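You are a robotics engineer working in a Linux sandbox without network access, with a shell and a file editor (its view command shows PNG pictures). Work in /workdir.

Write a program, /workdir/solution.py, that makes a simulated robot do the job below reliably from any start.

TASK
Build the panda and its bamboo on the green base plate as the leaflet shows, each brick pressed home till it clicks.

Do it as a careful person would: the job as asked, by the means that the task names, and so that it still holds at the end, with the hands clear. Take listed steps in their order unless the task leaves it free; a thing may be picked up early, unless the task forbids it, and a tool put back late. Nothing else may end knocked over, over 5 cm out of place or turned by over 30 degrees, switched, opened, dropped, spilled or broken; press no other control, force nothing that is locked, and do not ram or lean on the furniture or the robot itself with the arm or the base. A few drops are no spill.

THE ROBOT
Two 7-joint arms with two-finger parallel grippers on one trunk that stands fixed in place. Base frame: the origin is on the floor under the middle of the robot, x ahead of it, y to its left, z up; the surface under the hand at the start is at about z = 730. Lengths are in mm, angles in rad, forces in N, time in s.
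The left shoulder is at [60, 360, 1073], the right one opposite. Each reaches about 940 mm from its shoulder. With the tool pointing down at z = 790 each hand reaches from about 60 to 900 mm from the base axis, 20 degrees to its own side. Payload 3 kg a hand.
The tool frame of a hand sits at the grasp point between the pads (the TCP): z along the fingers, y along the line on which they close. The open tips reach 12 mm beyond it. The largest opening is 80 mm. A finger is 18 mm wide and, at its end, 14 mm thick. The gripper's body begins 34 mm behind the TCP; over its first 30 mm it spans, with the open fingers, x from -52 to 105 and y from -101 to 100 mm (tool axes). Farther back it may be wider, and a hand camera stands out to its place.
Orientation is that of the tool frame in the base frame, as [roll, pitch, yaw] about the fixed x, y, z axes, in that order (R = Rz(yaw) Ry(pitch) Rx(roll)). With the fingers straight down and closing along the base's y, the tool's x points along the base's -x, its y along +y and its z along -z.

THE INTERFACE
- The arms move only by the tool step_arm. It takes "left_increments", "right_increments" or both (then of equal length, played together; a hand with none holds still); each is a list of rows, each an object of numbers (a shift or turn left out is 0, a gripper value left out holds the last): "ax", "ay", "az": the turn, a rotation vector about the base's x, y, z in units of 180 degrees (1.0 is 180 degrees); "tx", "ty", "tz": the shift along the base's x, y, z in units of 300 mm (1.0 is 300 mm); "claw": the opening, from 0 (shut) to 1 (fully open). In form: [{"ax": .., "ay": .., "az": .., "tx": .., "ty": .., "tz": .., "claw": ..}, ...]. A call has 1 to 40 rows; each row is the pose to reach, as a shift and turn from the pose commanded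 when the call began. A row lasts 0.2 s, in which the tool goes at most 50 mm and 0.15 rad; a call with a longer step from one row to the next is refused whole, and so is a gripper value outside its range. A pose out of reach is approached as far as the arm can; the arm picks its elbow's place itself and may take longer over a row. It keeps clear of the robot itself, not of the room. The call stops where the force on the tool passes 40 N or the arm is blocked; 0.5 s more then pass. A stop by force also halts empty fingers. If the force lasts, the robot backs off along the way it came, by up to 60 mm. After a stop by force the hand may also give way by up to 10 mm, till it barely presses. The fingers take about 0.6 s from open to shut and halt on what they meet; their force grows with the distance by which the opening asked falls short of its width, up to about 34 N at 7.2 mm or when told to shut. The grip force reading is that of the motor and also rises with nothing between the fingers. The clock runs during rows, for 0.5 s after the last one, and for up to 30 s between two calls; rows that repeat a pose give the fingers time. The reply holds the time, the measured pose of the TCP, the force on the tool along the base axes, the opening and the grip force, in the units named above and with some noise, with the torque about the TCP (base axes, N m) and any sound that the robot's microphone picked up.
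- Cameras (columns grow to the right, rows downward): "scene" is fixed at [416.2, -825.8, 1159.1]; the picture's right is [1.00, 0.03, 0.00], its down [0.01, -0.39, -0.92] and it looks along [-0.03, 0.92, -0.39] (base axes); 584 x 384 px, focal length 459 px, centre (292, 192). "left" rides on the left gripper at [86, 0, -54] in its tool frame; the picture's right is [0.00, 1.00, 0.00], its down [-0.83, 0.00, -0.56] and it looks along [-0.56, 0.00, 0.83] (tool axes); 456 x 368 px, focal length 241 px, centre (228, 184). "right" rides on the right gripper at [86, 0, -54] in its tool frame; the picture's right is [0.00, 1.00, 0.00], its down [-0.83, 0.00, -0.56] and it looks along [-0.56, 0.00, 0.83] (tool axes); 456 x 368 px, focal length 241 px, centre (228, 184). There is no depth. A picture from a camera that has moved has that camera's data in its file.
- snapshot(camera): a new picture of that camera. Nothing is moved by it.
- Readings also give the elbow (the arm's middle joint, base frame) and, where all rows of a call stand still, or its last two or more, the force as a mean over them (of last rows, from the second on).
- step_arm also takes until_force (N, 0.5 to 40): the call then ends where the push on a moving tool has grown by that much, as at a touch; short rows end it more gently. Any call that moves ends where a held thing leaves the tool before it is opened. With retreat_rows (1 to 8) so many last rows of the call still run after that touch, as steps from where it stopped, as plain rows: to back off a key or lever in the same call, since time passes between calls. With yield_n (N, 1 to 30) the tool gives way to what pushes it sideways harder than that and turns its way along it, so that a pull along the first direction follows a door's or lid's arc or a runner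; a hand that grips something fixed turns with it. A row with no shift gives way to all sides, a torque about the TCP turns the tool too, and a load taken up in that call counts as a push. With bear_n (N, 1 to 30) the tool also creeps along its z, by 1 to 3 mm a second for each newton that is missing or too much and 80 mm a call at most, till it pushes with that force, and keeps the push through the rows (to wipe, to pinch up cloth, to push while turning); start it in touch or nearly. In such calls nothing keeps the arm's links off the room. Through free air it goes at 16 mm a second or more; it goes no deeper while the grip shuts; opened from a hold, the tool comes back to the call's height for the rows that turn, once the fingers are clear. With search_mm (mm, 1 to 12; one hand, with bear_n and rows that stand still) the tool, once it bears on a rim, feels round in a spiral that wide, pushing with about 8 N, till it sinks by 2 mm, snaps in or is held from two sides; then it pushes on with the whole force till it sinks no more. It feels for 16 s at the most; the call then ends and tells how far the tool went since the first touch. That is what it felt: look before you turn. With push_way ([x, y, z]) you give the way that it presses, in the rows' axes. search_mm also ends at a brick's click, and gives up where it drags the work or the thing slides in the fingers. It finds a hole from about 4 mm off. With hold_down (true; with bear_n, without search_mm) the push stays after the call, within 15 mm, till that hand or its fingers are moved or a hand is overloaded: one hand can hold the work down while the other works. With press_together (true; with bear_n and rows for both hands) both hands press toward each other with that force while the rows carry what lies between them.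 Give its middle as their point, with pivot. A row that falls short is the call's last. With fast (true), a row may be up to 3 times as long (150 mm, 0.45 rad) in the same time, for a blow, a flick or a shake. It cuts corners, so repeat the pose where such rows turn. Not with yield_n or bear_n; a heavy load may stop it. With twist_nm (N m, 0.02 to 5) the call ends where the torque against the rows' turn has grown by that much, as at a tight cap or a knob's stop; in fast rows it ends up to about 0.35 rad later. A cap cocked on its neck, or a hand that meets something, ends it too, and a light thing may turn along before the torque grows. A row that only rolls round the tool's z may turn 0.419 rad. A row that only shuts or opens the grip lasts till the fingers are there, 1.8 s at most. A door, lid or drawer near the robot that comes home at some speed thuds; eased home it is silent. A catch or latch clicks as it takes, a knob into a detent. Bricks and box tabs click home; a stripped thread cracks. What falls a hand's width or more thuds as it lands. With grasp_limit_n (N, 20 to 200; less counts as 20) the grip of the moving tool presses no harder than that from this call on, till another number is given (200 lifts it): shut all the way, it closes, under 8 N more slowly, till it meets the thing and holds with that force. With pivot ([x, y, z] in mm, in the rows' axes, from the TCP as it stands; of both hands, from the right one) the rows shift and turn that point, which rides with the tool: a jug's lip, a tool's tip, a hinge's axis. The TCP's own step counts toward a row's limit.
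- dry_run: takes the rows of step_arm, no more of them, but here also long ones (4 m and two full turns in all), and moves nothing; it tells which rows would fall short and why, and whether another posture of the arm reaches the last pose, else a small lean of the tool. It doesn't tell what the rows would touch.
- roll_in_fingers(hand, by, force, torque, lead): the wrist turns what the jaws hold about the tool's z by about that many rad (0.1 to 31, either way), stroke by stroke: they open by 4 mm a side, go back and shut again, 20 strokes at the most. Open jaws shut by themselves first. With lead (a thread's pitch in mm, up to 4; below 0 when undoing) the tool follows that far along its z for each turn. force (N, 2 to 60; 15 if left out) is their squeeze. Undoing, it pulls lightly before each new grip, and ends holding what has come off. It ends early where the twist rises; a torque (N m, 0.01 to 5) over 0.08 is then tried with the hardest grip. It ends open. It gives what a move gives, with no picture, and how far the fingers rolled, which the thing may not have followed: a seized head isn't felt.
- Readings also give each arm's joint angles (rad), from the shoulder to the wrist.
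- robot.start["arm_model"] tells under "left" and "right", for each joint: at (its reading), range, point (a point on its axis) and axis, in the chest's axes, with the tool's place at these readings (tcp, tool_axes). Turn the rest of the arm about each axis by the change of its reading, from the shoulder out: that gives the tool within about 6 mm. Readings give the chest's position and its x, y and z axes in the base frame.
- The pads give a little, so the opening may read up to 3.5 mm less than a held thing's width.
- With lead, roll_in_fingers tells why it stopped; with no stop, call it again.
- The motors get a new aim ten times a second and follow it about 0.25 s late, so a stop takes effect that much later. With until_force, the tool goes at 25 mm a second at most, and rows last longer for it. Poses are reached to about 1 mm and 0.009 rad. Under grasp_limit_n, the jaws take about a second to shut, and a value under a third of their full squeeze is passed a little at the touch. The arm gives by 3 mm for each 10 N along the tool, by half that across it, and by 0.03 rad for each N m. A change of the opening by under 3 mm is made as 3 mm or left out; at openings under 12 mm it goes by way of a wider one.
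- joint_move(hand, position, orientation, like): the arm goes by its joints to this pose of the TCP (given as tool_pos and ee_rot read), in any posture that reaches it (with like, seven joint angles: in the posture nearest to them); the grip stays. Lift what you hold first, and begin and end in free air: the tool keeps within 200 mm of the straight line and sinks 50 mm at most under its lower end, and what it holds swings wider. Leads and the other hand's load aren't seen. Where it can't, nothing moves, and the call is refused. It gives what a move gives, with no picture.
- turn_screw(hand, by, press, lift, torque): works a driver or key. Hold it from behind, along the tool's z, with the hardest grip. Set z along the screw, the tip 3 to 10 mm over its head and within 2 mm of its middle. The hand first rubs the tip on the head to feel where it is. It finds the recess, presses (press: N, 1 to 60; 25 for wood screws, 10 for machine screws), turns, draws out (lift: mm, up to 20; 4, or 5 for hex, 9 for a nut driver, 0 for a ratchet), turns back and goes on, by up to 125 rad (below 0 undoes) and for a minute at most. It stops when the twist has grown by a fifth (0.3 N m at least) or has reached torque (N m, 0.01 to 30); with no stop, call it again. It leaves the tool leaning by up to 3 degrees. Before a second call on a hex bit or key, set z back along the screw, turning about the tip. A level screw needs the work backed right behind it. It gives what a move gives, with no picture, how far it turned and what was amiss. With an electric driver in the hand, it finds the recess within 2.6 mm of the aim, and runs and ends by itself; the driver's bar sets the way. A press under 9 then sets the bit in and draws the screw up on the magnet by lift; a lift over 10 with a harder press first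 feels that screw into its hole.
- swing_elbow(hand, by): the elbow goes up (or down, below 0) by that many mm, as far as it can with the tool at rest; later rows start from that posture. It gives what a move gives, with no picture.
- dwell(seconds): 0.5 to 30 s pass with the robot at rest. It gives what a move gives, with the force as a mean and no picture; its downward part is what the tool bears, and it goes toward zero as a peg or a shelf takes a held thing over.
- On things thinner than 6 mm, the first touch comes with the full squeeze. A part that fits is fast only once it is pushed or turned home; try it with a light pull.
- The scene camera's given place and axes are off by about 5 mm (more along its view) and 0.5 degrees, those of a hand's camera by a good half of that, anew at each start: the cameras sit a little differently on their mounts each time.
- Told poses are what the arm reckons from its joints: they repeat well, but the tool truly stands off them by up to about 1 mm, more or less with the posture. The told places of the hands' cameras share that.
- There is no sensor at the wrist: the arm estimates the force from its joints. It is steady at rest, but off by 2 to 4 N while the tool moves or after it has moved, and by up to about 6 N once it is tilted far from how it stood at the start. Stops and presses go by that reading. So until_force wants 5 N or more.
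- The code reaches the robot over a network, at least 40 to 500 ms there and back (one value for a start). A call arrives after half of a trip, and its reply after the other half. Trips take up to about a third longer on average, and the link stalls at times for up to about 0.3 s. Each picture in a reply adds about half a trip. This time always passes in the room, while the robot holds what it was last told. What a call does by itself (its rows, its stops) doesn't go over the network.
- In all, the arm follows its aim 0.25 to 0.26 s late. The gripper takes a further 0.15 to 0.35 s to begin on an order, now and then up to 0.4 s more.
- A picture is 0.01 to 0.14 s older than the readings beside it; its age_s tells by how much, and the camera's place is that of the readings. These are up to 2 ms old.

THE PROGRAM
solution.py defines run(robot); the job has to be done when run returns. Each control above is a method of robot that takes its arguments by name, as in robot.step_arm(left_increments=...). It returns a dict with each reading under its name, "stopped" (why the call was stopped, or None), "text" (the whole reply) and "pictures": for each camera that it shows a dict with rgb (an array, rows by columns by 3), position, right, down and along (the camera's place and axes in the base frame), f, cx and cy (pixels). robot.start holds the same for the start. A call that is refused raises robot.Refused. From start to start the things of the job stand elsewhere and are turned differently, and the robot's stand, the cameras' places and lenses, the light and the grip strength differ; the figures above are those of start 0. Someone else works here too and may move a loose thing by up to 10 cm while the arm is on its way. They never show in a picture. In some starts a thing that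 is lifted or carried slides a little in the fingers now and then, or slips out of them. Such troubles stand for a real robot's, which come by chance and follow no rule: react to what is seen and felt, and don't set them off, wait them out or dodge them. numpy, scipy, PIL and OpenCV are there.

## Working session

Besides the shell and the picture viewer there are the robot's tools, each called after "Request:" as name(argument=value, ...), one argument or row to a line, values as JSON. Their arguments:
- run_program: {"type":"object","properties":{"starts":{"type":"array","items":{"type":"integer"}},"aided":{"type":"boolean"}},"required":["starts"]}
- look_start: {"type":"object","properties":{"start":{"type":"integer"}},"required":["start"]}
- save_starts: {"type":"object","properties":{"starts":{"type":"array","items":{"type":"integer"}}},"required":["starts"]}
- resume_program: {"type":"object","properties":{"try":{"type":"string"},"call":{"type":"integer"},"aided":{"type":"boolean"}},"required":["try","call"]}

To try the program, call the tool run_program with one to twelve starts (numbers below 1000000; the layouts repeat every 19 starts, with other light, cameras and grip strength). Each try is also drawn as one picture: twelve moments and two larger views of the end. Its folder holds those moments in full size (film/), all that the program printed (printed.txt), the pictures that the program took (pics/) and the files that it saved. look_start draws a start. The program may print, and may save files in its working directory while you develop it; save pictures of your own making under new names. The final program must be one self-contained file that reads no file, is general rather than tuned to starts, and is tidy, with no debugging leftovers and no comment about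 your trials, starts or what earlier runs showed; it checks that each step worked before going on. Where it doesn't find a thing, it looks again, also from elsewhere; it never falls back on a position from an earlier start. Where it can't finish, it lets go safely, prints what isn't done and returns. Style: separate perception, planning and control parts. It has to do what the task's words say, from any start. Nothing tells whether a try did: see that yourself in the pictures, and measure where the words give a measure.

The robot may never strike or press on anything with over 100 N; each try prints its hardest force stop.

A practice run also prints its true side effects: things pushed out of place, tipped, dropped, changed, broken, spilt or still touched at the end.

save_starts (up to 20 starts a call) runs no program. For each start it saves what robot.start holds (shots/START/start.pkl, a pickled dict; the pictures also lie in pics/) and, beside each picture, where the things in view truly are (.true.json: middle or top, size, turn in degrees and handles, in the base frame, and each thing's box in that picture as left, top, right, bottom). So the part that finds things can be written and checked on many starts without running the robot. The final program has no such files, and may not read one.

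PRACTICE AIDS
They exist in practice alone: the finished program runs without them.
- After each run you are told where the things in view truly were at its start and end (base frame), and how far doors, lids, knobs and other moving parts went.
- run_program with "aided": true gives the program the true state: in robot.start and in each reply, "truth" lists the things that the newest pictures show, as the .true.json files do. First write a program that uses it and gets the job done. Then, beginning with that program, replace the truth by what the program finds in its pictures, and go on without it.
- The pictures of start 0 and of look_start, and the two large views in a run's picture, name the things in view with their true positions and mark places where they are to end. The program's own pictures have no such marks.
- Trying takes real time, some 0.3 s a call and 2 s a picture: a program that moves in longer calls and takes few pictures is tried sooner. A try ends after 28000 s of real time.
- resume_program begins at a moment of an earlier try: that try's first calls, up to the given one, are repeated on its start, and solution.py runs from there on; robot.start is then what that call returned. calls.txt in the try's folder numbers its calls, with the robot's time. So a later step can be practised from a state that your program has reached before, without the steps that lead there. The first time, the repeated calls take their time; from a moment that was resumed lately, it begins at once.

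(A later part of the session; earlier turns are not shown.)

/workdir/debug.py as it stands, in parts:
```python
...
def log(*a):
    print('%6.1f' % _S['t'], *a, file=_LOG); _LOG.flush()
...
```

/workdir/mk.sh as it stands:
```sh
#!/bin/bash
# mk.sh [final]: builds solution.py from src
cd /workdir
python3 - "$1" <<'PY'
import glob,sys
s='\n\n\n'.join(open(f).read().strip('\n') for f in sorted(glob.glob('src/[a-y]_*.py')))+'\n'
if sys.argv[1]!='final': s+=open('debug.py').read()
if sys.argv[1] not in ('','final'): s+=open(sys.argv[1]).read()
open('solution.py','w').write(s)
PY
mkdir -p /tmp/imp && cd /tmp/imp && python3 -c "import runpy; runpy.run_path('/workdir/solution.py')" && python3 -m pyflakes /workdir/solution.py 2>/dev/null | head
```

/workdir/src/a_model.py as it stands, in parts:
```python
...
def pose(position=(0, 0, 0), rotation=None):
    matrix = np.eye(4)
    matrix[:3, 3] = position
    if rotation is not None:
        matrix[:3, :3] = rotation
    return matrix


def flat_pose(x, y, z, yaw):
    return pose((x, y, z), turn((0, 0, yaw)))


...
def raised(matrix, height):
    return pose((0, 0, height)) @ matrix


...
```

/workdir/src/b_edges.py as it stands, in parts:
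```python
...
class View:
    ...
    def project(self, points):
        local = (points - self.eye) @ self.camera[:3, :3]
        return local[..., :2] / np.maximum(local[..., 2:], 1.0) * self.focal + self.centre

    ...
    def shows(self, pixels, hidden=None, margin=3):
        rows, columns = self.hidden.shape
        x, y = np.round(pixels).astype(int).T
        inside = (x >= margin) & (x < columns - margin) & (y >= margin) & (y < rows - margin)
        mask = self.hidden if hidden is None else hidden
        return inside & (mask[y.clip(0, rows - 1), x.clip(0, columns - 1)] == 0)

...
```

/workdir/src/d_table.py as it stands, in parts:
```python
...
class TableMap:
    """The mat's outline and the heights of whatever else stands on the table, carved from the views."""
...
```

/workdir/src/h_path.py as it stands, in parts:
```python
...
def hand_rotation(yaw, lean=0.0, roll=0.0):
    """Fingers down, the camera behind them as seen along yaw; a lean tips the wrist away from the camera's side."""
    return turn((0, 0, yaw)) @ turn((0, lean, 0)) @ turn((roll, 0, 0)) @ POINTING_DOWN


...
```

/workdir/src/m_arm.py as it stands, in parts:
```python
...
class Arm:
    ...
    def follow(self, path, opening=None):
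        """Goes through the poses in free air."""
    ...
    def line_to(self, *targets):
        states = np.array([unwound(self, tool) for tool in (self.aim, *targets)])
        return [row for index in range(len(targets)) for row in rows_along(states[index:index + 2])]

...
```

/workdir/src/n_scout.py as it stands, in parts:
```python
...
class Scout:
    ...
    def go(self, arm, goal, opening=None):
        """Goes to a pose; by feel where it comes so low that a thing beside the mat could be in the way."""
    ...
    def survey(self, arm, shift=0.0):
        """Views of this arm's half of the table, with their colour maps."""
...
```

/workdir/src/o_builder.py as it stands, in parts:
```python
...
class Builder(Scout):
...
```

```bash
cd /workdir && for a in "026_start19 7 8" "026_start29 17 18" "026_start29 12 13" "026_start37 12 13"; do set -- $a; echo "#### $a"; awk -v a="== seat $2 " -v b="== seat $(( $3 + 1 )) " 'index($0,a){f=1} index($0,b){f=0} f' runs/$1/log.txt | sed 's/  */ /g' | cut -c1-170; done
```

```text
#### 026_start19 7 8
 325.5 == seat 7 white 2x6 brick cpu 39 14:14:34 call 173
 325.5 move left white 2x6 brick direct [ 357. -229.6 756.1] w 32.0 lean 0 up [0. 0. 1.]
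 328.7 #32 identify white 2x6 brick -> [ 356.1 -229.1 736.1] [-0.9 0.5 -0.4 0.1 0.5 2.5]
 332.3 feel 7 free left [-0.7 -0.3 -0.3] F [2.1 0.1 0.8] w 42.9
 334.2 fingers 0 31.0
 337.2 #33 held 0.69 [-0.8 0. -0.4 1. -0. -4.2]
 337.2 #33 build 0.66 [-1. 0.9 -0.3 0.2 1.6 -1.3]
 339.7 feel 7 free left [-1. -0.4 0.1] F [ 0.4 0.5 -0.8] w 31.0 rel [-0.6 1. 9.1] [ 2.2 -8.6 -2.9]
 340.8 lower_onto [-0.8 -1.5 1.2] rel [0. 0.2 7.9] [-0.8 0.6 -1.9]
 344.2 feel 27.0 touch left [ 1. -1.6 16.9] F [0.2 0.9 1.8] w 31.0 rel [-0.2 -0.3 3. ] [ 2.2 7.6 -1.9]
 346.1 feel 35 free left [ 0.4 -1.4 10.2] F [-6.7 0.1 22.1] w 31.0 rel [-0.3 -0.5 2.9] [15.2 -6.6 -2.9]
 347.1 feel 35 free left [ 1. -0.9 9.6] F [-5.8 4.5 22.9] w 31.0 rel [ 0.1 -0.9 2.3] [-15.8 26.6 -0.9]
 348.1 feel 35 free left [ 0.7 -0.9 9.8] F [-5.8 2.1 22. ] w 31.0 rel [ 0.1 -0.7 1.7] [-14.8 -6.6 -0.9]
 349.1 feel 35 free left [ 1.1 -1.4 10. ] F [-3.5 1.5 19.6] w 31.0 rel [-0.2 -1.1 1.5] [15.1 30.6 -1.9]
 350.3 press_held [-3.1 0.6 4.3] rel [-0.3 -1.5 1.5] [15.1 26.6 -0.9]
 350.3 #34 held 0.64 [-0.1 -0. -0.6 3.4 0.5 -1.5]
 352.3 #35 build None None
 352.3 #35 HANGS True
 355.0 feel 8 free left [ 0.5 -0.4 2.9] F [-2.1 -2.6 5.9] w 31.0 rel [-0.5 -2. 1.9] [16.7 23.2 0.6]
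 356.8 fingers 40.0 40.0
 364.0 feel 37.0 touch left [ 3. -1.4 19. ] F [0. 0.7 2.7] w 0.0
 366.3 tipheight 0.7 white 2x6 brick 0.0 {'click': 0, 'pop': 0}
 372.1 feel 37.0 free left [ 3.1 -1.9 18.8] F [-5.6 2.5 35.5] w 0.0
 374.4 tipheight 0.5 white 2x6 brick 16.0 {'click': 0, 'pop': 0}
 380.3 feel 37.0 touch left [ 2.6 -1.9 18.9] F [-1.5 2.2 4.7] w 0.0
 382.6 tipheight 0.4 white 2x6 brick -16.0 {'click': 0, 'pop': 0}
 388.3 feel 37.0 touch left [ 2.6 -1.5 18.8] F [-1.5 1.1 3.9] w 0.0
 390.6 tipheight 0.4 white 2x6 brick 0.0 {'click': 0, 'pop': 0}
 396.4 feel 37.0 touch left [ 3. -1.6 18.7] F [-1.8 -0.3 4.9] w 0.0
 398.6 tipheight 0.4 white 2x6 brick 32.0 {'click': 0, 'pop': 0}
 404.8 feel 37.0 touch left [ 4.4 -1.9 19.1] F [-1.6 0.7 2.5] w 0.0
 407.1 tipheight 0.7 white 2x6 brick -32.0 {'click': 0, 'pop': 0}
 412.8 feel 37.0 touch left [ 2.9 -2.2 18.8] F [-1.7 0.7 2.5] w 0.0
 415.3 tipheight 0.4 white 2x6 brick 0.0 {'click': 0, 'pop': 0}
 415.3 == seat 8 white 2x2 brick cpu 41 14:17:25 call 223
 415.3 move left white 2x2 brick direct [340.8 533.9 749.9] w 32.0 lean 0 up [0. 0. 1.]
 420.6 #36 identify white 2x2 brick -> [341.2 533.4 730.4] [ 0.4 -0.4 -0. 0.1 -0.1 -7.5]
 424.3 feel 7 free left [-0.1 -0.2 -0.1] F [1. 0.6 1.7] w 42.9
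 426.3 fingers 0 31.0
 430.4 #37 held 0.60 [-0. 0. -0.4 0.4 0. -0.8]
 430.4 #37 build 0.67 [ 2.2 -1. -0. -1.1 -1.8 2.5]
 432.9 feel 7 free left [ 0.3 -0.3 -0.4] F [-0.8 0.7 -0.4] w 31.0 rel [-0.4 0.2 8.6] [ 5.2 3.2 -1.6]
 436.4 HEARD click
 436.4 feel 19.2 touch left [ 0.9 -1.2 10.7] F [0.4 3.6 1.7] w 31.0 rel [0.4 0.2 0.3] [12.2 -1. -1.6]
 437.6 press_held [0.8 2.7 2.4] rel [0.2 0.2 0.3] [ 7.2 -0.8 -1.6]
 439.0 fingers 40.0 40.0
#### 026_start29 17 18
 634.6 == seat 17 orange 2x2 brick cpu 65 14:26:29 call 395
 634.6 move left orange 2x2 brick direct [504.5 242.2 757.9] w 32.0 lean 12 up [0. 0. 1.]
 637.7 #65 identify orange 2x2 brick -> [503. 240.9 736.6] [-0.6 -0.5 -0.2 0. 0.2 -7.9]
 640.7 feel 7 free left [-0.7 -0.1 0.1] F [1.5 1.5 0. ] w 42.8
 641.9 fingers 0 30.7
 645.2 #66 held 0.65 [-0.2 0.2 -1. 0.4 0.1 0.4]
 645.2 #66 build 0.68 [-0.1 -0.1 -0.7 -1.9 -0.1 1.4]
 647.1 feel 7 free left [-0.6 -0.2 -0.2] F [ 0.5 2.1 -0.9] w 30.7 rel [-0.6 -0.2 8.8] [-0.1 5.2 -5.9]
 647.9 lower_onto [ 1. 2.1 -0.7] rel [-0.6 -0.3 7.4] [-0.1 4.2 2.9]
 650.6 feel 19.2 touch left [ 1.4 -2. 15. ] F [-0.4 0.3 0.3] w 30.7 rel [ 0.1 -0.6 5. ] [-7.1 0.3 7.1]
 651.6 press_held [0.4 4.1 7. ] rel [ 0.4 -0.6 3.3] [-0.1 -3.8 6.2]
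 651.6 #67 held 0.63 [-0. 0. -0. -0.1 0.1 0.8]
 653.2 #68 build None None
 653.2 #68 HANGS True
 655.3 feel 8 touch left [-1. 0.1 3.3] F [ 1. 1.4 -0.5] w 30.7 rel [-1. -0.3 3.6] [ 1.8 -3.6 5.4]
 656.8 fingers 39.7 39.7
 662.9 feel 27 free left [ 4.4 -1.9 14.3] F [ 4.1 2.1 25.9] w 0.0
 664.6 tipheight 0.7 orange 2x2 brick 0.0 {'click': 0, 'pop': 0}
 669.8 feel 32 touch left [ 2.9 -2. 16.8] F [2.7 3.4 0.8] w 0.0
 671.6 tipheight 0.7 orange 2x2 brick 0.0 {'click': 0, 'pop': 0}
 677.0 feel 37 touch left [ 1.8 -1.8 19.1] F [1.3 1.6 3.1] w 0.0
 678.8 tipheight 0.6 orange 2x2 brick -0.0 {'click': 0, 'pop': 0}
 678.8 == seat 18 green 2x2 brick cpu 66 14:28:29 call 425
 685.4 move right green 2x2 brick direct [ 589.4 -372.8 757.8] w 32.0 lean 12 up [0. 0. 1.]
 689.2 #69 identify green 2x2 brick -> [ 589.9 -370.8 736.6] [ 0.6 0.7 -0.1 0.3 -0.1 10. ]
 692.2 feel 7 free left [ 0.7 -0.6 0.3] F [-1.6 0.2 -0.5] w 42.5
 693.9 fingers 0 30.7
 697.5 #70 held 0.60 [-0.1 -0. -0.5 0.4 0. -0.4]
 697.5 #70 build 0.62 [-3.6 -0.4 -0.5 -1.9 0.3 10.2]
 699.6 feel 7 free left [ 0.5 -0.5 -0.2] F [-0.6 -0.5 -0.6] w 30.7 rel [ 0.4 -0.5 8.8] [ 6.2 0.1 -1.4]
 700.4 lower_onto [-0.9 -2. -0.6] rel [ 0.6 -0.6 7.9] [-1.8 1.1 6.9]
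 701.2 lower_onto [-0.9 -1.1 -0.3] rel [ 0.8 -0.6 6.9] [-2.8 1.1 -1.1]
 702.0 lower_onto [-0.1 -1.9 2.6] rel [ 0.1 -0.5 6.9] [-2.8 1.1 -1.1]
 704.3 HEARD click
 704.3 feel 19.2 touch left [ 2.4 0.4 16.1] F [-1.9 -1.5 0.9] w 30.7 rel [-0.3 -0.3 4.6] [-0.8 1.1 -1.1]
 705.3 press_held [-1.5 0.2 7.1] rel [ 0.4 -0.6 0.6] [-3.8 0.1 -1.4]
 706.9 HEARD click
 706.9 fingers 39.7 39.7
#### 026_start29 12 13
 467.7 == seat 12 white 1x2 brick cpu 55 14:19:22 call 289
 475.6 move left white 1x2 brick direct [410.7 320.5 756.2] w 32.0 lean 0 up [0. 0. 1.]
 478.2 #51 identify white 1x2 brick -> [407.3 317.4 736.7] [-0.8 0.5 -0. -0. -0. -7.2]
 481.4 feel 7 free left [ 0.1 -0.6 -0.3] F [ 2. 0.8 -1.8] w 42.8
 482.9 fingers 0 30.7
 486.4 #52 held 0.71 [-0. 0.2 -0.9 -1.9 0. 1.9]
 486.4 #52 build 0.67 [ 1.2 0. 0.7 -1.4 -0.7 -2.3]
 488.8 feel 7 free left [ 0.5 -0.4 -0.2] F [ 2.1 2.3 -1.5] w 30.7 rel [0. 0.6 8.8] [ 0. -10.7 6.1]
 489.6 lower_onto [ 1.4 1. -0.7] rel [ 1.1 -0.1 7.5] [ 4. -1.7 -3. ]
 492.7 HEARD click
 492.7 feel 16.0 touch left [ 1. -1.3 8.4] F [0.9 1.5 0.3] w 30.7 rel [ 0.6 0.2 -0.4] [ 4. -8.7 -4. ]
 493.7 press_held [1.1 1.5 0.3] rel [ 0.7 0.1 -0.3] [-1. 0.3 -3.9]
 495.2 fingers 39.7 39.7
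 496.0 == seat 13 white 2x6 brick cpu 56 14:20:20 call 305
 501.0 move right white 2x6 brick RELOCATE [ 718.1 -515.9 758.1] w 32.0 lean 12 up [0. 0. 1.]
 504.3 #53 identify white 2x6 brick -> [ 722. -490.3 736.6] [-0.3 0.7 -0.4 0.5 0.4 6.4]
 507.8 feel 7 free left [-0.1 0.6 -1.2] F [ 0.4 0.5 -0.5] w 48.7
 508.9 HEARD pop
 508.9 text ['heard: pop']
 508.9 fingers 0 31.0
 508.9 laying [0. 0. 1.] True lean 12 [ 0. -0. 10.]
 508.9 unreachable right [(array([457.8, 25.7, 756.9]), -119, 12, 0.0)] : row 3, 4 (row 3: joint 1, 7 at its end (1 is at the shoulder); short by 31.0 mm and 0.087 rad; a
 517.1 feel 5 touch left [0.1 1. 5. ] F [-0.6 0. -0.5] w 31.0
 518.8 fingers 40.0 40.0
 519.7 move right white 2x6 brick direct [478.1 33.2 756.3] w 32.0 lean 0 up [0. 0. 1.]
 521.4 #54 identify white 2x6 brick -> [478.2 33.2 736.8] [ 0.1 0. -0. -0.1 -0.1 -2.8]
 524.4 feel 7 free left [-0. -0.1 0.5] F [-1.2 0.5 -0.4] w 42.8
 526.0 fingers 0 30.7
 529.1 #55 held 0.66 [-0.5 -0. -0.3 1.6 -0.1 -1.6]
 529.1 #55 build 0.64 [-1.5 1.1 0.3 1.6 -0.5 7.4]
 531.2 feel 7 free left [ 0.4 -0.6 0.6] F [-1. -0.8 -0.9] w 30.7 rel [ 0.5 -0.7 9.6] [-3.1 -1.2 -0.5]
 532.0 lower_onto [-0.4 -0.7 -0.8] rel [0.8 0.4 8.1] [-3.1 -1.2 -0.5]
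 532.8 lower_onto [ 0.3 -0.5 -2.2] rel [-1.1 0.9 7.3] [-3.1 -1.2 -0.5]
 533.6 lower_onto [-0.6 0.4 -0.6] rel [-0. -0.6 6. ] [-3.1 -1.2 -0.5]
 536.4 HEARD click
 536.4 feel 27.0 touch left [ 1.6 1.1 16.6] F [-0.5 -1.7 0. ] w 30.7 rel [-0.4 -0.2 2.5] [-3.1 -1.2 -0.5]
 538.0 feel 35 free left [1.2 1. 9.9] F [-1.5 -6.1 25.2] w 30.7 rel [-0.1 0.1 2. ] [-21. 23. 0.6]
 538.8 feel 35 free left [1.3 1.3 9.4] F [-3.3 -4.2 23.3] w 30.7 rel [0.2 0.3 0.9] [ 6.9 -14.2 0.5]
 539.8 press_held [-2.7 -3. 4.5] rel [0.3 0.6 1. ] [ 8.9 -14.2 -1.5]
 539.8 #56 held 0.60 [-0.1 0. 0. 0.1 -0.3 0.5]
 542.3 fingers 39.7 39.7
 548.5 feel 37.0 touch left [ 2.8 2. 17.8] F [-1.7 0.8 1.6] w 0.0
 550.5 tipheight -0.6 white 2x6 brick 0.0 {'click': 1, 'pop': 1}
 555.6 HEARD click
 555.6 feel 37.0 touch left [ 1.3 2.2 17.5] F [-2.1 -0.8 2.2] w 0.0
 557.4 tipheight -0.7 white 2x6 brick 16.0 {'click': 2, 'pop': 1}
#### 026_start37 12 13
 406.0 == seat 12 white 1x2 brick cpu 44 14:18:33 call 260
 406.0 move left white 1x2 brick direct [465.1 513.6 755.7] w 32.0 lean 0 up [0. 0. 1.]
 414.6 #44 identify white 1x2 brick -> [462.8 510. 736.1] [ 0.2 0.1 -0. 0. 0.1 30.2]
 417.8 feel 7 free left [-0.1 -0.7 -0.3] F [ 0.3 -0.2 1.2] w 43.0
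 419.0 fingers 0 30.8
 422.5 #45 held 0.55 [-0.1 -0. -1.2 -0.9 -0. 0.2]
 422.5 #45 build 0.65 [-1.1 -0.6 0.3 2.2 -2.5 -2.1]
 424.8 feel 7 free left [ 0.2 -0.7 -0.2] F [ 0.6 -0.1 2. ] w 30.9 rel [0. 0.5 8.8] [ 2.1 1.5 -0.4]
 425.6 lower_onto [ 0.2 -0.7 1.5] rel [ 0.2 -0.5 7.7] [ 2.1 1.5 -0.4]
 427.8 feel 16.0 touch left [ 1.4 -2. 13.3] F [-0.7 0.9 3.6] w 30.9 rel [0.5 0.2 4.2] [ 2.1 -4.7 0.6]
 428.8 press_held [-2.5 3. 14.3] rel [0.3 0.3 4.2] [-1.9 0.3 -1.4]
 428.8 #46 held 0.41 [-0. 0.1 0.4 -0.9 0. 0.7]
 430.0 #47 build 0.65 [ -0.7 -0.1 -0.2 3.7 -2.3 -10.6]
 430.0 #47 HANGS False
 431.2 #48 held 0.54 [-0.1 -0.1 -0.4 -0.8 -0. 0.2]
 431.2 #48 build 0.67 [ -0.9 -0.2 -0.1 4.2 -0.5 -11.6]
 433.6 feel 7 free left [ 0.1 0.7 -0.5] F [ 0.5 -0.5 1.1] w 30.9 rel [-0.3 -0.9 8.5] [-2.9 14.3 -5.8]
 434.4 lower_onto [0.6 1.2 0.9] rel [-0.9 0.9 8.9] [-1.9 6.3 2.3]
 435.2 lower_onto [-0.2 0.6 1.1] rel [-0.6 0.1 6.7] [-1.9 6.3 2.3]
 437.8 feel 16.0 touch left [ 2.2 -1. 9.6] F [ 1.2 -0.2 1.1] w 30.9 rel [-1.2 -0.4 0.5] [-1.9 4.3 2.3]
 438.8 press_held [-0.2 0. 2.9] rel [-1.2 -0.2 0.4] [-1.9 4.3 2.3]
 438.8 #49 held 0.34 [-0. 0.1 0.4 -0.8 0. 0.5]
 440.2 fingers 39.9 39.9
 446.3 HEARD click, pop
 446.3 text ['heard: click, pop']
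 446.3 feel 27 touch left [ 1.8 0.3 14. ] F [-0.5 1.6 4.6] w 0.0
 448.0 tipheight -0.2 white 1x2 brick 0.0 {'click': 1, 'pop': 1}
 452.8 feel 32 touch left [ 2.2 -2.4 16.3] F [ 1.9 -1.1 3.1] w 0.0
 454.6 tipheight -0.0 white 1x2 brick 0.0 {'click': 1, 'pop': 1}
 459.7 HEARD pop, pop
 459.7 text ['heard: pop, pop']
 459.7 feel 37 touch left [ 2.6 -2.2 18. ] F [-3.8 1.9 7.5] w 0.0
 461.4 tipheight -0.4 white 1x2 brick -0.0 {'click': 1, 'pop': 3}
 466.0 HEARD click, click
 466.0 feel 27.0 touch left [ 2.1 -1.1 14. ] F [-0.3 0.1 2.2] w 0.0
 467.8 tipheight -0.2 white 1x2 brick 0.0 {'click': 3, 'pop': 3}
 472.8 feel 27.0 touch left [ 2.5 -1.2 14.2] F [-1.2 0.6 4.1] w 0.0
 474.5 tipheight 0.1 black 1x2 brick 0.0 {'click': 3, 'pop': 3}
 479.3 feel 27.0 touch left [ 1.3 -1.9 14. ] F [-1.6 0.8 5.2] w 0.0
 481.0 tipheight -0.2 black 1x2 brick 0.0 {'click': 3, 'pop': 3}
 485.6 feel 27.0 touch left [ 2.5 -2.1 14. ] F [0.4 0.8 2.8] w 0.0
 487.4 tipheight 0.2 white 2x2 brick 0.0 {'click': 3, 'pop': 3}
 487.4 tipheight inf white 2x6 brick 0.0 {'click': 3, 'pop': 3}
 487.4 == seat 13 white 2x6 brick cpu 46 14:21:45 call 314
 490.7 move right white 2x6 brick RELOCATE [ 625.8 -259.5 757.4] w 32.0 lean 12 up [0. 0. 1.]
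 493.8 #50 identify white 2x6 brick -> [ 628.2 -284.8 736.1] [ 0. -0.3 -0.2 -0.5 0.9 -1.7]
 493.8 move right white 2x6 brick RELOCATE [ 626.3 -270.6 758.2] w 32.0 lean 24 up [0. 0. 1.]
 502.0 #51 identify white 2x6 brick -> [ 627.8 -284.6 736.1] [-0.3 0.2 0.1 0.5 -0.4 3. ]
 505.0 feel 7 free left [ 0.3 1.3 -0.3] F [ 0.7 -0.6 0.6] w 48.6
 506.5 fingers 0 31.0
 506.5 laying [0. 0. 1.] True lean 24 [ 0. 0. 10.]
 512.0 feel 5 touch left [0. 0.9 5.1] F [ 0.3 -0.6 -0.7] w 31.0
 513.5 fingers 40.0 40.0
 514.3 move right white 2x6 brick direct [514.1 -21. 755.6] w 32.0 lean 0 up [0. 0. 1.]
 516.4 #52 identify white 2x6 brick -> [515.6 -24.2 736.2] [ 1.5 -3.1 0.1 0.6 0.3 24.5]
 519.3 feel 7 free left [ 0.4 -0.1 0.5] F [-0.4 -0.6 -0.5] w 43.0
 521.0 fingers 0 30.8
 523.3 #53 held 0.71 [-0.1 0.4 -0.2 1.8 -0.1 -1.3]
 523.3 #53 build 0.67 [ 1.3 -0.8 -0.2 -0.2 -2. -3.8]
 525.2 feel 7 free left [ 0. -0.2 -0.5] F [-0.9 -0.9 0.3] w 30.8 rel [ 0.1 -0.1 8.5] [-1.3 -0.2 2.1]
 528.7 feel 27.0 touch left [ 1.6 2.1 16.8] F [-1.3 -1. 1.8] w 30.8 rel [0.3 0.3 3.2] [-1.3 -7.4 1.1]
 530.2 feel 35 free left [1.5 1.4 9.8] F [-0.1 -2.9 23.1] w 30.8 rel [0.4 0.5 3.1] [-15.3 15.8 2.1]
 531.0 feel 35 free left [1.4 1.8 9.2] F [-0.5 -1.3 20.4] w 30.8 rel [0.6 0.5 2.4] [ 3.7 -12.4 2.1]
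 531.8 feel 35 free left [1.4 1.6 9.6] F [-1.9 -2.7 21.5] w 30.8 rel [0.5 0.5 2. ] [ 9.7 18.8 1.1]
 532.6 feel 35 free left [1.7 1.6 9. ] F [-1. -1.7 19.9] w 30.8 rel [0.4 0.6 1.1] [-12.3 -16.4 -0.9]
 533.6 press_held [-2.2 -1.4 5.9] rel [0.5 1. 1.2] [-13.3 -12.4 3.1]
 533.6 #54 held 0.69 [ 0.1 -0. -0. -0.5 -0.5 0.2]
 535.6 fingers 39.8 39.8
 542.2 HEARD click
 542.2 feel 37.0 touch left [ 1.8 3.4 18.6] F [-1.5 -1.1 1.8] w 0.0
 544.1 tipheight 0.2 white 2x6 brick 0.0 {'click': 1, 'pop': 0}
```

```bash
cd /workdir && cat > net <<'EOF'
#!/usr/bin/env python3
# net RUN: clicks less pops less bricks, after each seat
import sys,glob,re
for d in sorted(glob.glob(f'/workdir/runs/{sys.argv[1]}*')):
    n=0; out=[]; pops=0
    try: L=open(d+'/log.txt').readlines()
    except OSError: continue
    for l in L:
        if '== seat' in l:
            k=int(l.split()[3]); out.append(n-k)
        if 'HEARD' in l:
            n+=l.count('click')-l.count('pop'); pops+=l.count('pop')
            if 'HEARD in' in l: print('   ',l.strip())
    print(d.split('/')[-1],' '.join('.' if x==0 else '%+d'%x for x in out),'pops',pops)
EOF
chmod +x net; ./net 026; ./net 023; ./net 022; ./net 021; cat runs/*/log.txt | grep HEARD | sed 's/.*HEARD//' | sort | uniq -c
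```

```text
026_start19 . . . . . . . . -1 -1 -1 . . . . . . . . . pops 1
026_start20 . . . . . . . . . . . . . . . . . . . . pops 0
026_start21 . . . . . . . . . . . . . . . . . . . . pops 0
026_start22 . . . . . . . . . . . . . . . . . . . . pops 2
026_start23 . . . . . . . . . . . . . . . . . . . . pops 1
026_start25 . . . . . . . . . . . . . . . . . . . . pops 0
026_start29 . . . . . . . . . . . . . . . . . . -1 . pops 1
026_start30 . . . . . . . . . . . . . . . . . . . . pops 0
026_start31 . . . . . . . . . . . . . . . . . . . . pops 0
026_start34 . . . . . . . . . . . . . . . . . . . . pops 0
026_start36 . . . . . . . . . . . . . pops 2
026_start37 . . . . . . . . . . . . . -1 -1 -1 -1 -1 -1 -1 pops 3
023_start10 . . . . . . . . . . . . . . pops 0
023_start11 . . . . . . . . . . . . . pops 0
023_start12 . . . . . . . pops 0
023_start13 . . . . . . . . . . . . . . -1 -1 -1 -1 -1 -1 pops 2
023_start14 . . . . . . . . . . . . . . . . . . . . pops 0
023_start15  pops 0
023_start16 . . . . . . . . . . . . . . . . . . . . pops 1
023_start5 . . . . . . . . -1 pops 0
023_start6  pops 0
023_start7 . . . . . . . . . . . . . pops 0
023_start8 . . . . . . . . . . . . . . . . . . . . pops 1
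023_start9 . . . . . . . . . . . . . . -1 -1 -1 -1 -1 -1 pops 3
022_start1  pops 0
022_start2 . . . . . . . . . . . . . . pops 0
022_start3 . . . . . . . . . . . . -1 -1 -1 -1 -1 -1 -1 pops 1
022_start4 . . . . . . . . . . . pops 0
021_start0 -10 -11 pops 0
    433  click
      1  click, click
      1  click, pop
      1  click, pop, click, click
     13  pop
      1  pop, click
      1  pop, pop
```

```bash
cd /workdir && for d in runs/02[236]*; do grep -n "HEARD.*pop" $d/log.txt | cut -d: -f1 | while read n; do echo "#### $d $(head -$n $d/log.txt | grep '== seat' | tail -1 | cut -c1-40)"; sed -n "$((n-3)),$((n+4))p" $d/log.txt | grep -v " text " | sed 's/  */ /g' | cut -c1-135; done; done
```

```text
#### runs/022_start3  342.7 == seat 11 white 1x2 brick cpu 37
 356.0 lower_onto [-0.4 -1.9 -0.2] rel [0.2 0.2 5.7] [ 4.1 -8.8 0.1]
 358.8 HEARD click
 358.8 feel 16.0 free left [ 1.4 -1.5 9.2] F [ 0.1 -1. 14.3] w 31.1 rel [ 0.2 0.5 -0.8] [ 5.1 -13.8 -0.9]
 359.9 HEARD pop
 359.9 press [-0.1 -1.9 -0.9] rel [ 0.6 0.2 -0.4] [ 2.1 -8.8 1.2]
 359.9 #53 TRUE-held 0.60 [ 1.5 0.3 -0.6 -7.8 0.2 -0. ] vs pick [ 0.1 0.1 -1.6]
 361.3 fingers 40.1 40.0
 362.0 == seat 12 white 1x2 brick cpu 38 12:45:29 call 251
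#### runs/023_start13  480.8 == seat 12 white 1x2 brick cpu 43
 509.3 lower_onto [ 0.6 -1.3 2.8] rel [-1.1 0.3 5.7] [-2.2 1.1 3.4]
 512.1 HEARD click
 512.1 feel 16.0 touch left [1.8 0.1 8.5] F [ 0.8 -0.9 3.7] w 30.8 rel [-0.9 0.7 -0.6] [-2.2 -1. 3.9]
 513.1 HEARD pop
 513.1 press_held [0.6 2.5 5.7] rel [-1.1 0.6 -0.5] [-0.2 5. 11.5]
 513.1 #55 held 0.79 [-0.1 -0. 0. 0.6 -0. -0.6]
 515.3 fingers 39.8 39.8
 521.4 HEARD click
#### runs/023_start13  523.4 == seat 13 white 2x6 brick cpu 45
 563.9 tipheight 2.1 white 2x6 brick 0.0 {'click': 0, 'pop': 0}
 568.9 feel 30.0 touch left [ 0.6 3.3 16.5] F [-0.5 0.1 2.6] w 0.0
 570.8 tipheight 1.1 white 2x6 brick 16.0 {'click': 0, 'pop': 0}
 575.9 HEARD pop
 575.9 feel 30.0 touch left [ 1. 0.3 15.6] F [-0.9 -2.5 3.4] w 0.0
 577.7 tipheight 0.3 white 2x6 brick -16.0 {'click': 0, 'pop': 1}
 583.1 HEARD click
 583.1 feel 30.0 touch left [ 0.6 2.6 15.4] F [-2.5 -2.2 4.5] w 0.0
#### runs/023_start16  390.9 == seat 12 white 1x2 brick cpu 37
 429.6 lower_onto [ 2.6 2. -1.1] rel [-1.1 0.2 8.8] [-0. 2.2 0.8]
 432.8 HEARD click
 432.8 feel 16.0 touch left [ 1.4 -1.4 8.7] F [ 2.1 1.2 -0.8] w 30.7 rel [-2. 0. -0.4] [-0. 2.2 2.8]
 433.7 HEARD pop
 433.7 press_held [ 1.6 -1.9 1.2] rel [-1.7 0.2 -0.2] [ 7. 9.2 -6.1]
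 433.7 #53 held 0.61 [ 0. -0. 0. 0.7 0. -0.2]
 435.3 HEARD click
 435.3 fingers 39.7 39.7
#### runs/023_start8  616.5 == seat 16 green 2x2 brick cpu 44
 635.2 HEARD click
 635.2 feel 19.2 touch left [ 1.6 0.3 10.8] F [ 1.2 -0.3 1.4] w 30.7 rel [-0.3 -0.3 0.3] [2.1 3. 2.7]
 636.5 press_held [ 0.1 -1.4 3.8] rel [-0.3 -0.2 0.4] [ 3.1 11.8 3.6]
 638.4 HEARD pop
 638.4 fingers 39.7 39.8
 644.7 HEARD click
 644.7 feel 30.0 touch left [ 2.2 -0.4 15.9] F [-1.1 -0.7 4.6] w 0.0
 647.0 tipheight 0.3 green 2x2 brick 0.0 {'click': 2, 'pop': 1}
#### runs/023_start9  432.8 == seat 11 white 1x2 brick cpu 38
 448.3 lower_onto [-0.1 0.8 0.5] rel [ 0.2 -0.3 7.8] [-1.9 -4.9 4.1]
 451.5 HEARD click
 451.5 feel 16.0 touch left [ 0.8 -2. 9.2] F [0.2 1.2 1.1] w 31.1 rel [-0. -0.1 0. ] [0.1 2.3 4. ]
 452.7 HEARD pop
 452.7 press_held [-0.5 1.5 3.3] rel [0.8 0.3 0.2] [ 0.1 -14.9 2.1]
 452.7 #44 held 0.40 [ 0. 0. 0.1 0.4 -0. -0.4]
 454.9 fingers 40.1 40.2
 461.6 HEARD click
#### runs/023_start9  501.9 == seat 13 white 2x6 brick cpu 39
 540.2 tipheight 0.7 white 2x6 brick 0.0 {'click': 0, 'pop': 0}
 544.9 feel 30.0 touch left [ 1.6 1.4 15.8] F [ 1. -2.9 4.7] w 0.0
 547.1 tipheight 0.5 white 2x6 brick 16.0 {'click': 0, 'pop': 0}
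 552.0 HEARD pop
 552.0 feel 30.0 touch left [ 0.9 0.6 15.3] F [-0.1 -2.7 8.7] w 0.0
 554.2 tipheight 0.1 white 2x6 brick -16.0 {'click': 0, 'pop': 1}
 559.0 feel 30.0 touch left [ 2. 1.9 15.6] F [ 2. -1.1 3.1] w 0.0
 561.4 tipheight 0.2 white 2x6 brick 0.0 {'click': 0, 'pop': 1}
#### runs/023_start9  649.8 == seat 16 green 2x2 brick cpu 44
 665.8 lower_onto [-0.6 0.6 -1.3] rel [-0.7 0.2 7.8] [ 5.2 -3.1 -2.7]
 669.0 HEARD click
 669.0 feel 19.2 touch left [ 1.3 -0.4 10.4] F [-0.2 0.6 -0.6] w 31.1 rel [-0.2 0.1 -0.1] [ 3.2 -3.1 -2.7]
 670.2 HEARD pop
 670.2 press_held [-0.2 2.1 1.8] rel [-1. 0.2 -0. ] [10.2 -1.2 1.7]
 670.2 #60 held 0.53 [ 0.1 0. -0.3 0.1 -0.1 0.2]
 672.6 fingers 40.1 40.2
 679.3 HEARD click
#### runs/026_start19  464.7 == seat 10 black 1x2 brick cpu 43
 477.3 #41 held 0.62 [ 0. 0.1 -0.3 -0.7 0. 0.6]
 477.3 #41 build 0.67 [0. 1.3 0. 1. 1.4 2.1]
 480.1 feel 7 free left [ 0.4 -0. -0.9] F [0.2 1. 2. ] w 30.7 rel [-0.4 -0.3 8.1] [-1.1 -5.9 -3.8]
 483.4 HEARD click, pop, click, click
 483.4 feel 16.0 touch left [ 1.6 -0.6 8.7] F [-0.2 0. 2.4] w 30.7 rel [-0.1 -0.1 0.2] [ 0.9 -0.9 -5.8]
 484.6 press_held [1. 0. 1.] rel [-1.2 -0.3 0. ] [ 0.9 -0.9 -3.8]
 486.0 fingers 39.7 39.7
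#### runs/026_start22  755.2 == seat 17 orange 2x2 brick cpu 1
 822.9 lower_onto [-1.1 1.2 1.2] rel [2. 0.5 8.7] [ 5.9 -2.2 -0.6]
 825.7 HEARD click
 825.7 feel 19.2 touch left [ 1.7 -1.6 11.5] F [-2. 4. 1.1] w 30.6 rel [1.4 0.1 1.2] [ 9.9 -2.2 1.4]
 826.7 HEARD pop, click
 826.7 press_held [-2.4 4. 2.7] rel [1.4 0.1 1.2] [ 9.9 -2.2 1.4]
 828.0 HEARD pop
#### runs/026_start22  755.2 == seat 17 orange 2x2 brick cpu 1
 826.7 HEARD pop, click
 826.7 press_held [-2.4 4. 2.7] rel [1.4 0.1 1.2] [ 9.9 -2.2 1.4]
 828.0 HEARD pop
 828.0 fingers 39.6 39.8
 834.1 HEARD click
 834.1 feel 27 touch left [ 0.9 -0.7 14.7] F [-2.1 3. 4.1] w 0.0
#### runs/026_start23  360.3 == seat 10 black 1x2 brick cpu 43
 374.7 feel 7 free left [-0.3 0.2 0.1] F [0. 1.3 1.5] w 30.9 rel [-0.2 0.2 9.1] [ 0.1 1.5 -3.4]
 378.0 HEARD click
 378.0 feel 16.0 touch left [ 1.2 -1. 9.6] F [-1.9 0.4 3.6] w 30.9 rel [-0.3 -0. 0.3] [ 0.1 3.5 -1.4]
 378.9 HEARD pop
 378.9 press_held [-1.3 0.3 4.7] rel [-0.4 -0. 0.3] [ 2.1 3.5 -1.4]
 378.9 #42 held 0.52 [-0. 0. 0. 1.1 0. -0.7]
 380.7 fingers 39.9 39.9
#### runs/026_start29  496.0 == seat 13 white 2x6 brick cpu 56
 501.0 move right white 2x6 brick RELOCATE [ 718.1 -515.9 758.1] w 32.0 lean 12 up [0. 0. 1.]
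 504.3 #53 identify white 2x6 brick -> [ 722. -490.3 736.6] [-0.3 0.7 -0.4 0.5 0.4 6.4]
 507.8 feel 7 free left [-0.1 0.6 -1.2] F [ 0.4 0.5 -0.5] w 48.7
 508.9 HEARD pop
 508.9 fingers 0 31.0
 508.9 laying [0. 0. 1.] True lean 12 [ 0. -0. 10.]
 508.9 unreachable right [(array([457.8, 25.7, 756.9]), -119, 12, 0.0)] : row 3, 4 (row 3: joint 1, 7 at its end (1 is at the shoulder)
#### runs/026_start36  259.5 == seat 3 white 2x4 brick cpu 48 
 298.3 tipheight 0.5 white 2x4 brick 8.0 {'click': 0, 'pop': 0}
 303.9 HEARD click
 303.9 feel 37.0 touch left [ 4. -1.7 18.7] F [1.3 3.1 2.5] w 0.0
 305.0 HEARD pop
 305.8 HEARD click
 305.8 tipheight 0.4 white 2x4 brick -8.0 {'click': 2, 'pop': 1}
 305.8 == seat 4 white 2x2 plate cpu 49 14:14:33 call 182
#### runs/026_start36  305.8 == seat 4 white 2x2 plate cpu 49 
 315.6 #42 build 0.69 [-1.7 0.7 0.2 -0.5 -0.3 -4.5]
 318.0 feel 7 free left [-0.9 -0.1 -0.6] F [ 2.7 1.9 -1.3] w 31.1 rel [0. 0.7 8.4] [-1.9 -1.6 1.9]
 318.8 lower_onto [ 2.6 1.8 -1.2] rel [-0.7 -0.2 8.2] [-0.9 -1.6 1.9]
 321.6 HEARD pop
 321.6 feel 19.2 touch left [ 1.1 -0.6 10.8] F [1.1 1.9 1.3] w 31.1 rel [-0.6 -0.4 0.9] [ 1.1 -0.6 -1.1]
 322.6 press_held [0.9 2. 3. ] rel [-0.6 -0.4 0.9] [ 1.1 -0.6 -1.1]
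 322.6 #43 held 0.70 [-0. -0.1 -0. 7. 0.1 -0.1]
#### runs/026_start37  406.0 == seat 12 white 1x2 brick cpu 44
 438.8 press_held [-0.2 0. 2.9] rel [-1.2 -0.2 0.4] [-1.9 4.3 2.3]
 438.8 #49 held 0.34 [-0. 0.1 0.4 -0.8 0. 0.5]
 440.2 fingers 39.9 39.9
 446.3 HEARD click, pop
 446.3 feel 27 touch left [ 1.8 0.3 14. ] F [-0.5 1.6 4.6] w 0.0
 448.0 tipheight -0.2 white 1x2 brick 0.0 {'click': 1, 'pop': 1}
 452.8 feel 32 touch left [ 2.2 -2.4 16.3] F [ 1.9 -1.1 3.1] w 0.0
#### runs/026_start37  406.0 == seat 12 white 1x2 brick cpu 44
 448.0 tipheight -0.2 white 1x2 brick 0.0 {'click': 1, 'pop': 1}
 452.8 feel 32 touch left [ 2.2 -2.4 16.3] F [ 1.9 -1.1 3.1] w 0.0
 454.6 tipheight -0.0 white 1x2 brick 0.0 {'click': 1, 'pop': 1}
 459.7 HEARD pop, pop
 459.7 feel 37 touch left [ 2.6 -2.2 18. ] F [-3.8 1.9 7.5] w 0.0
 461.4 tipheight -0.4 white 1x2 brick -0.0 {'click': 1, 'pop': 3}
 466.0 HEARD click, click
```

```bash
cd /workdir && cat > x_retreat.py <<'EOF'

def run(robot):
    b = Builder(robot); arm = b.arms[0]
    b.go(arm, pose((500, -250, 900), hand_rotation(0)), 0)
    looks = b.survey(arm); b.scene.table = TableMap(looks, b.scene.level); b.scene.plate = flat_pose(500, 400, 736, 0)
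    v, maps = looks[3]
    best = None
    for x, y in product(range(420, 620, 10), range(-300, -50, 10)):
        px = v.project(np.array([[x + i, y + j, 736.] for i in range(-50, 51, 10) for j in range(-50, 51, 10)]))
        if v.shows(px).all():
            s = maps['mat'][tuple(np.round(px).astype(int).T[::-1])].mean()
            if best is None or s > best[0]: best = s, x, y
    print(best)
    touch = pose((best[1], best[2], 748), hand_rotation(0))
    arm.follow(arm.line_to(raised(touch, 150), raised(touch, 8)), 0)
    def show(tag, r):
        print(tag, 't %.1f' % r['time'], np.array(r['right_tool_pos']) - touch[:3, 3], r['right_wrist_force'], str(r['stopped'])[:160])
    def call(zs, **k):
        r = robot.step_arm(right_increments=[dict(tz=z / 300) for z in zs], **k); return r
    down = list(-1.6 * np.arange(1, 17))
    for tail, k in (([], {}), ([0, 0], dict(retreat_rows=2)), ([-1.5, -1.5], dict(retreat_rows=2)), ([4, 4], dict(retreat_rows=2))):
        r = call(down + [down[-1] + t for t in tail], until_force=18, **k); show('tail %s' % tail, r)
        if tail == [0, 0]: print(r['text'])
        show('   still', call([0, 0, 0]))
        r = call([2, 2]); show('   up2', r)
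        r = call([6, 6]); show('   up6', r)
        z = r['right_tool_pos'][2] - touch[2, 3]
        show('   back', call([8 - z] * 2))
    show('near', call([-7, -7]))
    r = call([0] * 8, bear_n=18); show('bear', r); print(r['text'])
    show('   still', call([0, 0, 0]))
    show('   up2', call([2, 2]))
    call([10, 30])
EOF
./mk.sh x_retreat.py
```

```text
(no output)
```

Request:
run_program(
  starts=[20],
)

```text
start 20: the program ran to its end; ended at 56 s after 36 calls; force stops 0; side effects: none; picture: runs/027_start20/film.png
truly, at the start (base frame, mm): green base plate middle [483.0, 117.0, 741.0], turned -82.0 degrees; white two-by-two brick middle [560.0, 287.0, 748.0], turned -79.0 degrees; black two-by-four brick middle [651.0, 195.0, 748.0], turned 17.0 degrees; black two-by-four brick middle [404.0, -40.0, 748.0], turned 45.0 degrees; white two-by-two building plate middle [689.0, 73.0, 741.0], turned -130.0 degrees; white two-by-two building plate middle [351.0, 478.0, 740.0], turned 133.0 degrees; white two-by-four brick middle [660.0, 371.0, 748.0], turned -1.0 degrees; black two-by-six brick middle [556.0, -110.0, 748.0], turned 177.0 degrees; white two-by-six brick middle [481.0, -214.0, 748.0], turned 76.0 degrees; white two-by-two brick middle [509.0, -321.0, 748.0], turned -146.0 degrees; black one-by-two brick middle [355.0, 320.0, 748.0], turned 146.0 degrees; black one-by-two brick middle [390.0, 77.0, 748.0], turned 129.0 degrees; white one-by-two brick middle [339.0, -268.0, 748.0], turned 171.0 degrees; white one-by-two brick middle [380.0, 421.0, 748.0], turned -9.0 degrees; white two-by-six brick middle [648.0, -309.0, 748.0], turned -64.0 degrees; black two-by-two brick middle [610.0, 71.0, 748.0], turned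 86.0 degrees
truly, at the end (base frame, mm): green base plate middle [483.0, 117.0, 741.0], turned -82.0 degrees; white two-by-two brick middle [560.0, 287.0, 748.0], turned -79.0 degrees; black two-by-four brick middle [651.0, 195.0, 748.0], turned 17.0 degrees; black two-by-four brick middle [404.0, -40.0, 748.0], turned 45.0 degrees; white two-by-two building plate middle [689.0, 73.0, 741.0], turned -130.0 degrees; white two-by-two building plate middle [351.0, 478.0, 740.0], turned 133.0 degrees; white two-by-four brick middle [660.0, 371.0, 748.0], turned -1.0 degrees; black two-by-six brick middle [556.0, -110.0, 748.0], turned 177.0 degrees; white two-by-six brick middle [481.0, -214.0, 748.0], turned 76.0 degrees; white two-by-two brick middle [509.0, -321.0, 748.0], turned -146.0 degrees; black one-by-two brick middle [355.0, 320.0, 748.0], turned 146.0 degrees; black one-by-two brick middle [390.0, 77.0, 748.0], turned 129.0 degrees; white one-by-two brick middle [339.0, -268.0, 748.0], turned 171.0 degrees; white one-by-two brick middle [380.0, 421.0, 748.0], turned -9.0 degrees; white two-by-six brick middle [648.0, -309.0, 748.0], turned -64.0 degrees; black two-by-two brick middle [610.0, 71.0, 748.0], turned 86.0 degrees
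t_gripper_width: 80.0
left_grasp_force: 0.1
left_joint angles: [-0.11, -0.602, -0.302, 2.737, -0.201, 0.995, -0.25]
left_elbow: [-56.1, 372.0, 1378.1]
right_tool_pos: [570.4, -210.1, 748.8]
right_ee_rot: [3.14, -0.002, 3.14]
right_wrist_force: [-0.3, 0.5, 1.4]
right_moment: [-0.14, 0.29, 0.17]
right_gripper_width: 0.0
right_grasp_force: 30.3
right_joint angles: [0.321, 0.579, -0.028, 2.234, 0.054, 0.33, 0.248]
right_elbow: [289.9, -286.1, 1291.8]
right joints allow a turn about the tool's z of: [2.443, -4.712]
a touch in row 10; it went on from row 17
chest position: [-0.1, -0.2, 1073.1]
chest axes: [[1.0, 0.0, 0.0], [0.0, 1.0, 0.0], [0.0, 0.0, 1.0]]
   still t 30.5 [ 0.4 -0.1  0.8] [-0.1, 0.5, 1.6] None
   up2 t 31.5 [ 0.5 -0.1  2.3] [-0.5, 0.4, 0.3] None
   up6 t 32.6 [ 0.4 -0.2  8.4] [-0.6, 0.2, -0.3] None
   back t 33.6 [ 0.4 -0.3  8.4] [-0.6, 0.2, -0.2] None
tail [-1.5, -1.5] t 37.2 [ 0.5 -0.1  0.6] [-1.8, 0.4, 6.1] None
   still t 38.5 [ 0.6 -0.1  0.6] [-1.7, 0.4, 6.2] None
   up2 t 39.5 [ 0.5 -0.1  0.6] [0.0, 1.1, 1.6] None
   up6 t 40.5 [ 0.4 -0.1  6.7] [-0.4, 0.9, -1.0] None
   back t 41.5 [ 0.3 -0.1  8. ] [-0.3, 1.1, -1.2] None
tail [4, 4] t 45.1 [ 0.1 -0.2  4. ] [-0.5, 1.5, -0.2] None
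   still t 46.3 [ 0.2 -0.2  4.1] [-0.4, 1.5, -0.2] None
   up2 t 47.4 [0.1 0.  6.1] [-0.7, 1.1, -1.3] None
   up6 t 48.4 [ 0.1 -0.3 12.5] [-0.4, 1.5, -1.9] None
   back t 49.4 [ 0.  -0.2  7.9] [-0.7, 1.4, 0.4] None
near t 50.4 [ 0.1 -0.1  1.2] [-0.9, 1.4, 1.9] None
bear t 52.7 [0.2 0.2 0.5] [-7.4, -0.7, 18.3] None
time: 52.7
left_tool_pos: [379.5, 499.8, 1029.8]
left_ee_rot: [-3.142, 0.0, -3.141]
left_wrist_force: [0.6, -0.7, -1.3]
left_mean force: [0.55, -0.65, -1.31]
left_moment: [0.03, 0.0, -0.01]
left_gripper_width: 80.0
left_grasp_force: 0.1
left_joint angles: [-0.11, -0.602, -0.302, 2.737, -0.201, 0.995, -0.25]
left_elbow: [-56.1, 372.0, 1378.1]
right_tool_pos: [570.2, -209.8, 748.5]
right_ee_rot: [3.14, 0.0, 3.14]
right_wrist_force: [-7.4, -0.7, 18.3]
right_mean force: [-6.77, -0.44, 16.81]
right_moment: [-0.25, 0.2, -0.06]
right_gripper_width: 0.0
right_grasp_force: 30.2
right_joint angles: [0.321, 0.579, -0.028, 2.234, 0.052, 0.328, 0.25]
right_elbow: [291.2, -286.1, 1291.9]
right joints allow a turn about the tool's z of: [2.443, -4.712]
chest position: [-0.5, -0.1, 1073.1]
chest axes: [[1.0, 0.0, 0.0005], [0.0, 1.0, -0.0001], [-0.0005, 0.0001, 1.0]]
   still t 53.9 [0.3 0.2 0.5] [-7.2, -0.7, 18.3] None
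   up2 t 54.9 [0.3 0.2 0.5] [-5.5, -0.1, 13.9] None
```

```bash
cd /workdir && grep -v "^left_\|^right_\|^chest" runs/027_start20/printed.txt | cut -c1-260 | head -14
```

```text
(np.float32(1.0), 570, -210)
tail [] t 21.4 [ 0.  -0.3  0.7] [-0.3, 1.5, 0.3] stopped in row 10 (right hand): the force on the tool changed by as much as was asked; the commanded pose now lies on the row's line, as far along as the tool g
   still t 22.7 [ 0.1 -0.2  0.6] [-0.4, 1.9, 0.8] None
   up2 t 23.7 [ 0.  -0.5  2.2] [-0.1, 1.5, -0.4] None
   up6 t 24.7 [ 0.1 -0.4  8.4] [-0.3, 0.5, -1.1] None
   back t 25.8 [ 0.1 -0.5  8.4] [-0.2, 0.5, -1.0] None
tail [0, 0] t 29.3 [ 0.4 -0.1  0.8] [-0.3, 0.5, 1.4] None
time: 29.3
right joints allow a turn about the tool's z of: [2.443, -4.712]
a touch in row 10; it went on from row 17
   still t 30.5 [ 0.4 -0.1  0.8] [-0.1, 0.5, 1.6] None
   up2 t 31.5 [ 0.5 -0.1  2.3] [-0.5, 0.4, 0.3] None
   up6 t 32.6 [ 0.4 -0.2  8.4] [-0.6, 0.2, -0.3] None
   back t 33.6 [ 0.4 -0.3  8.4] [-0.6, 0.2, -0.2] None
```

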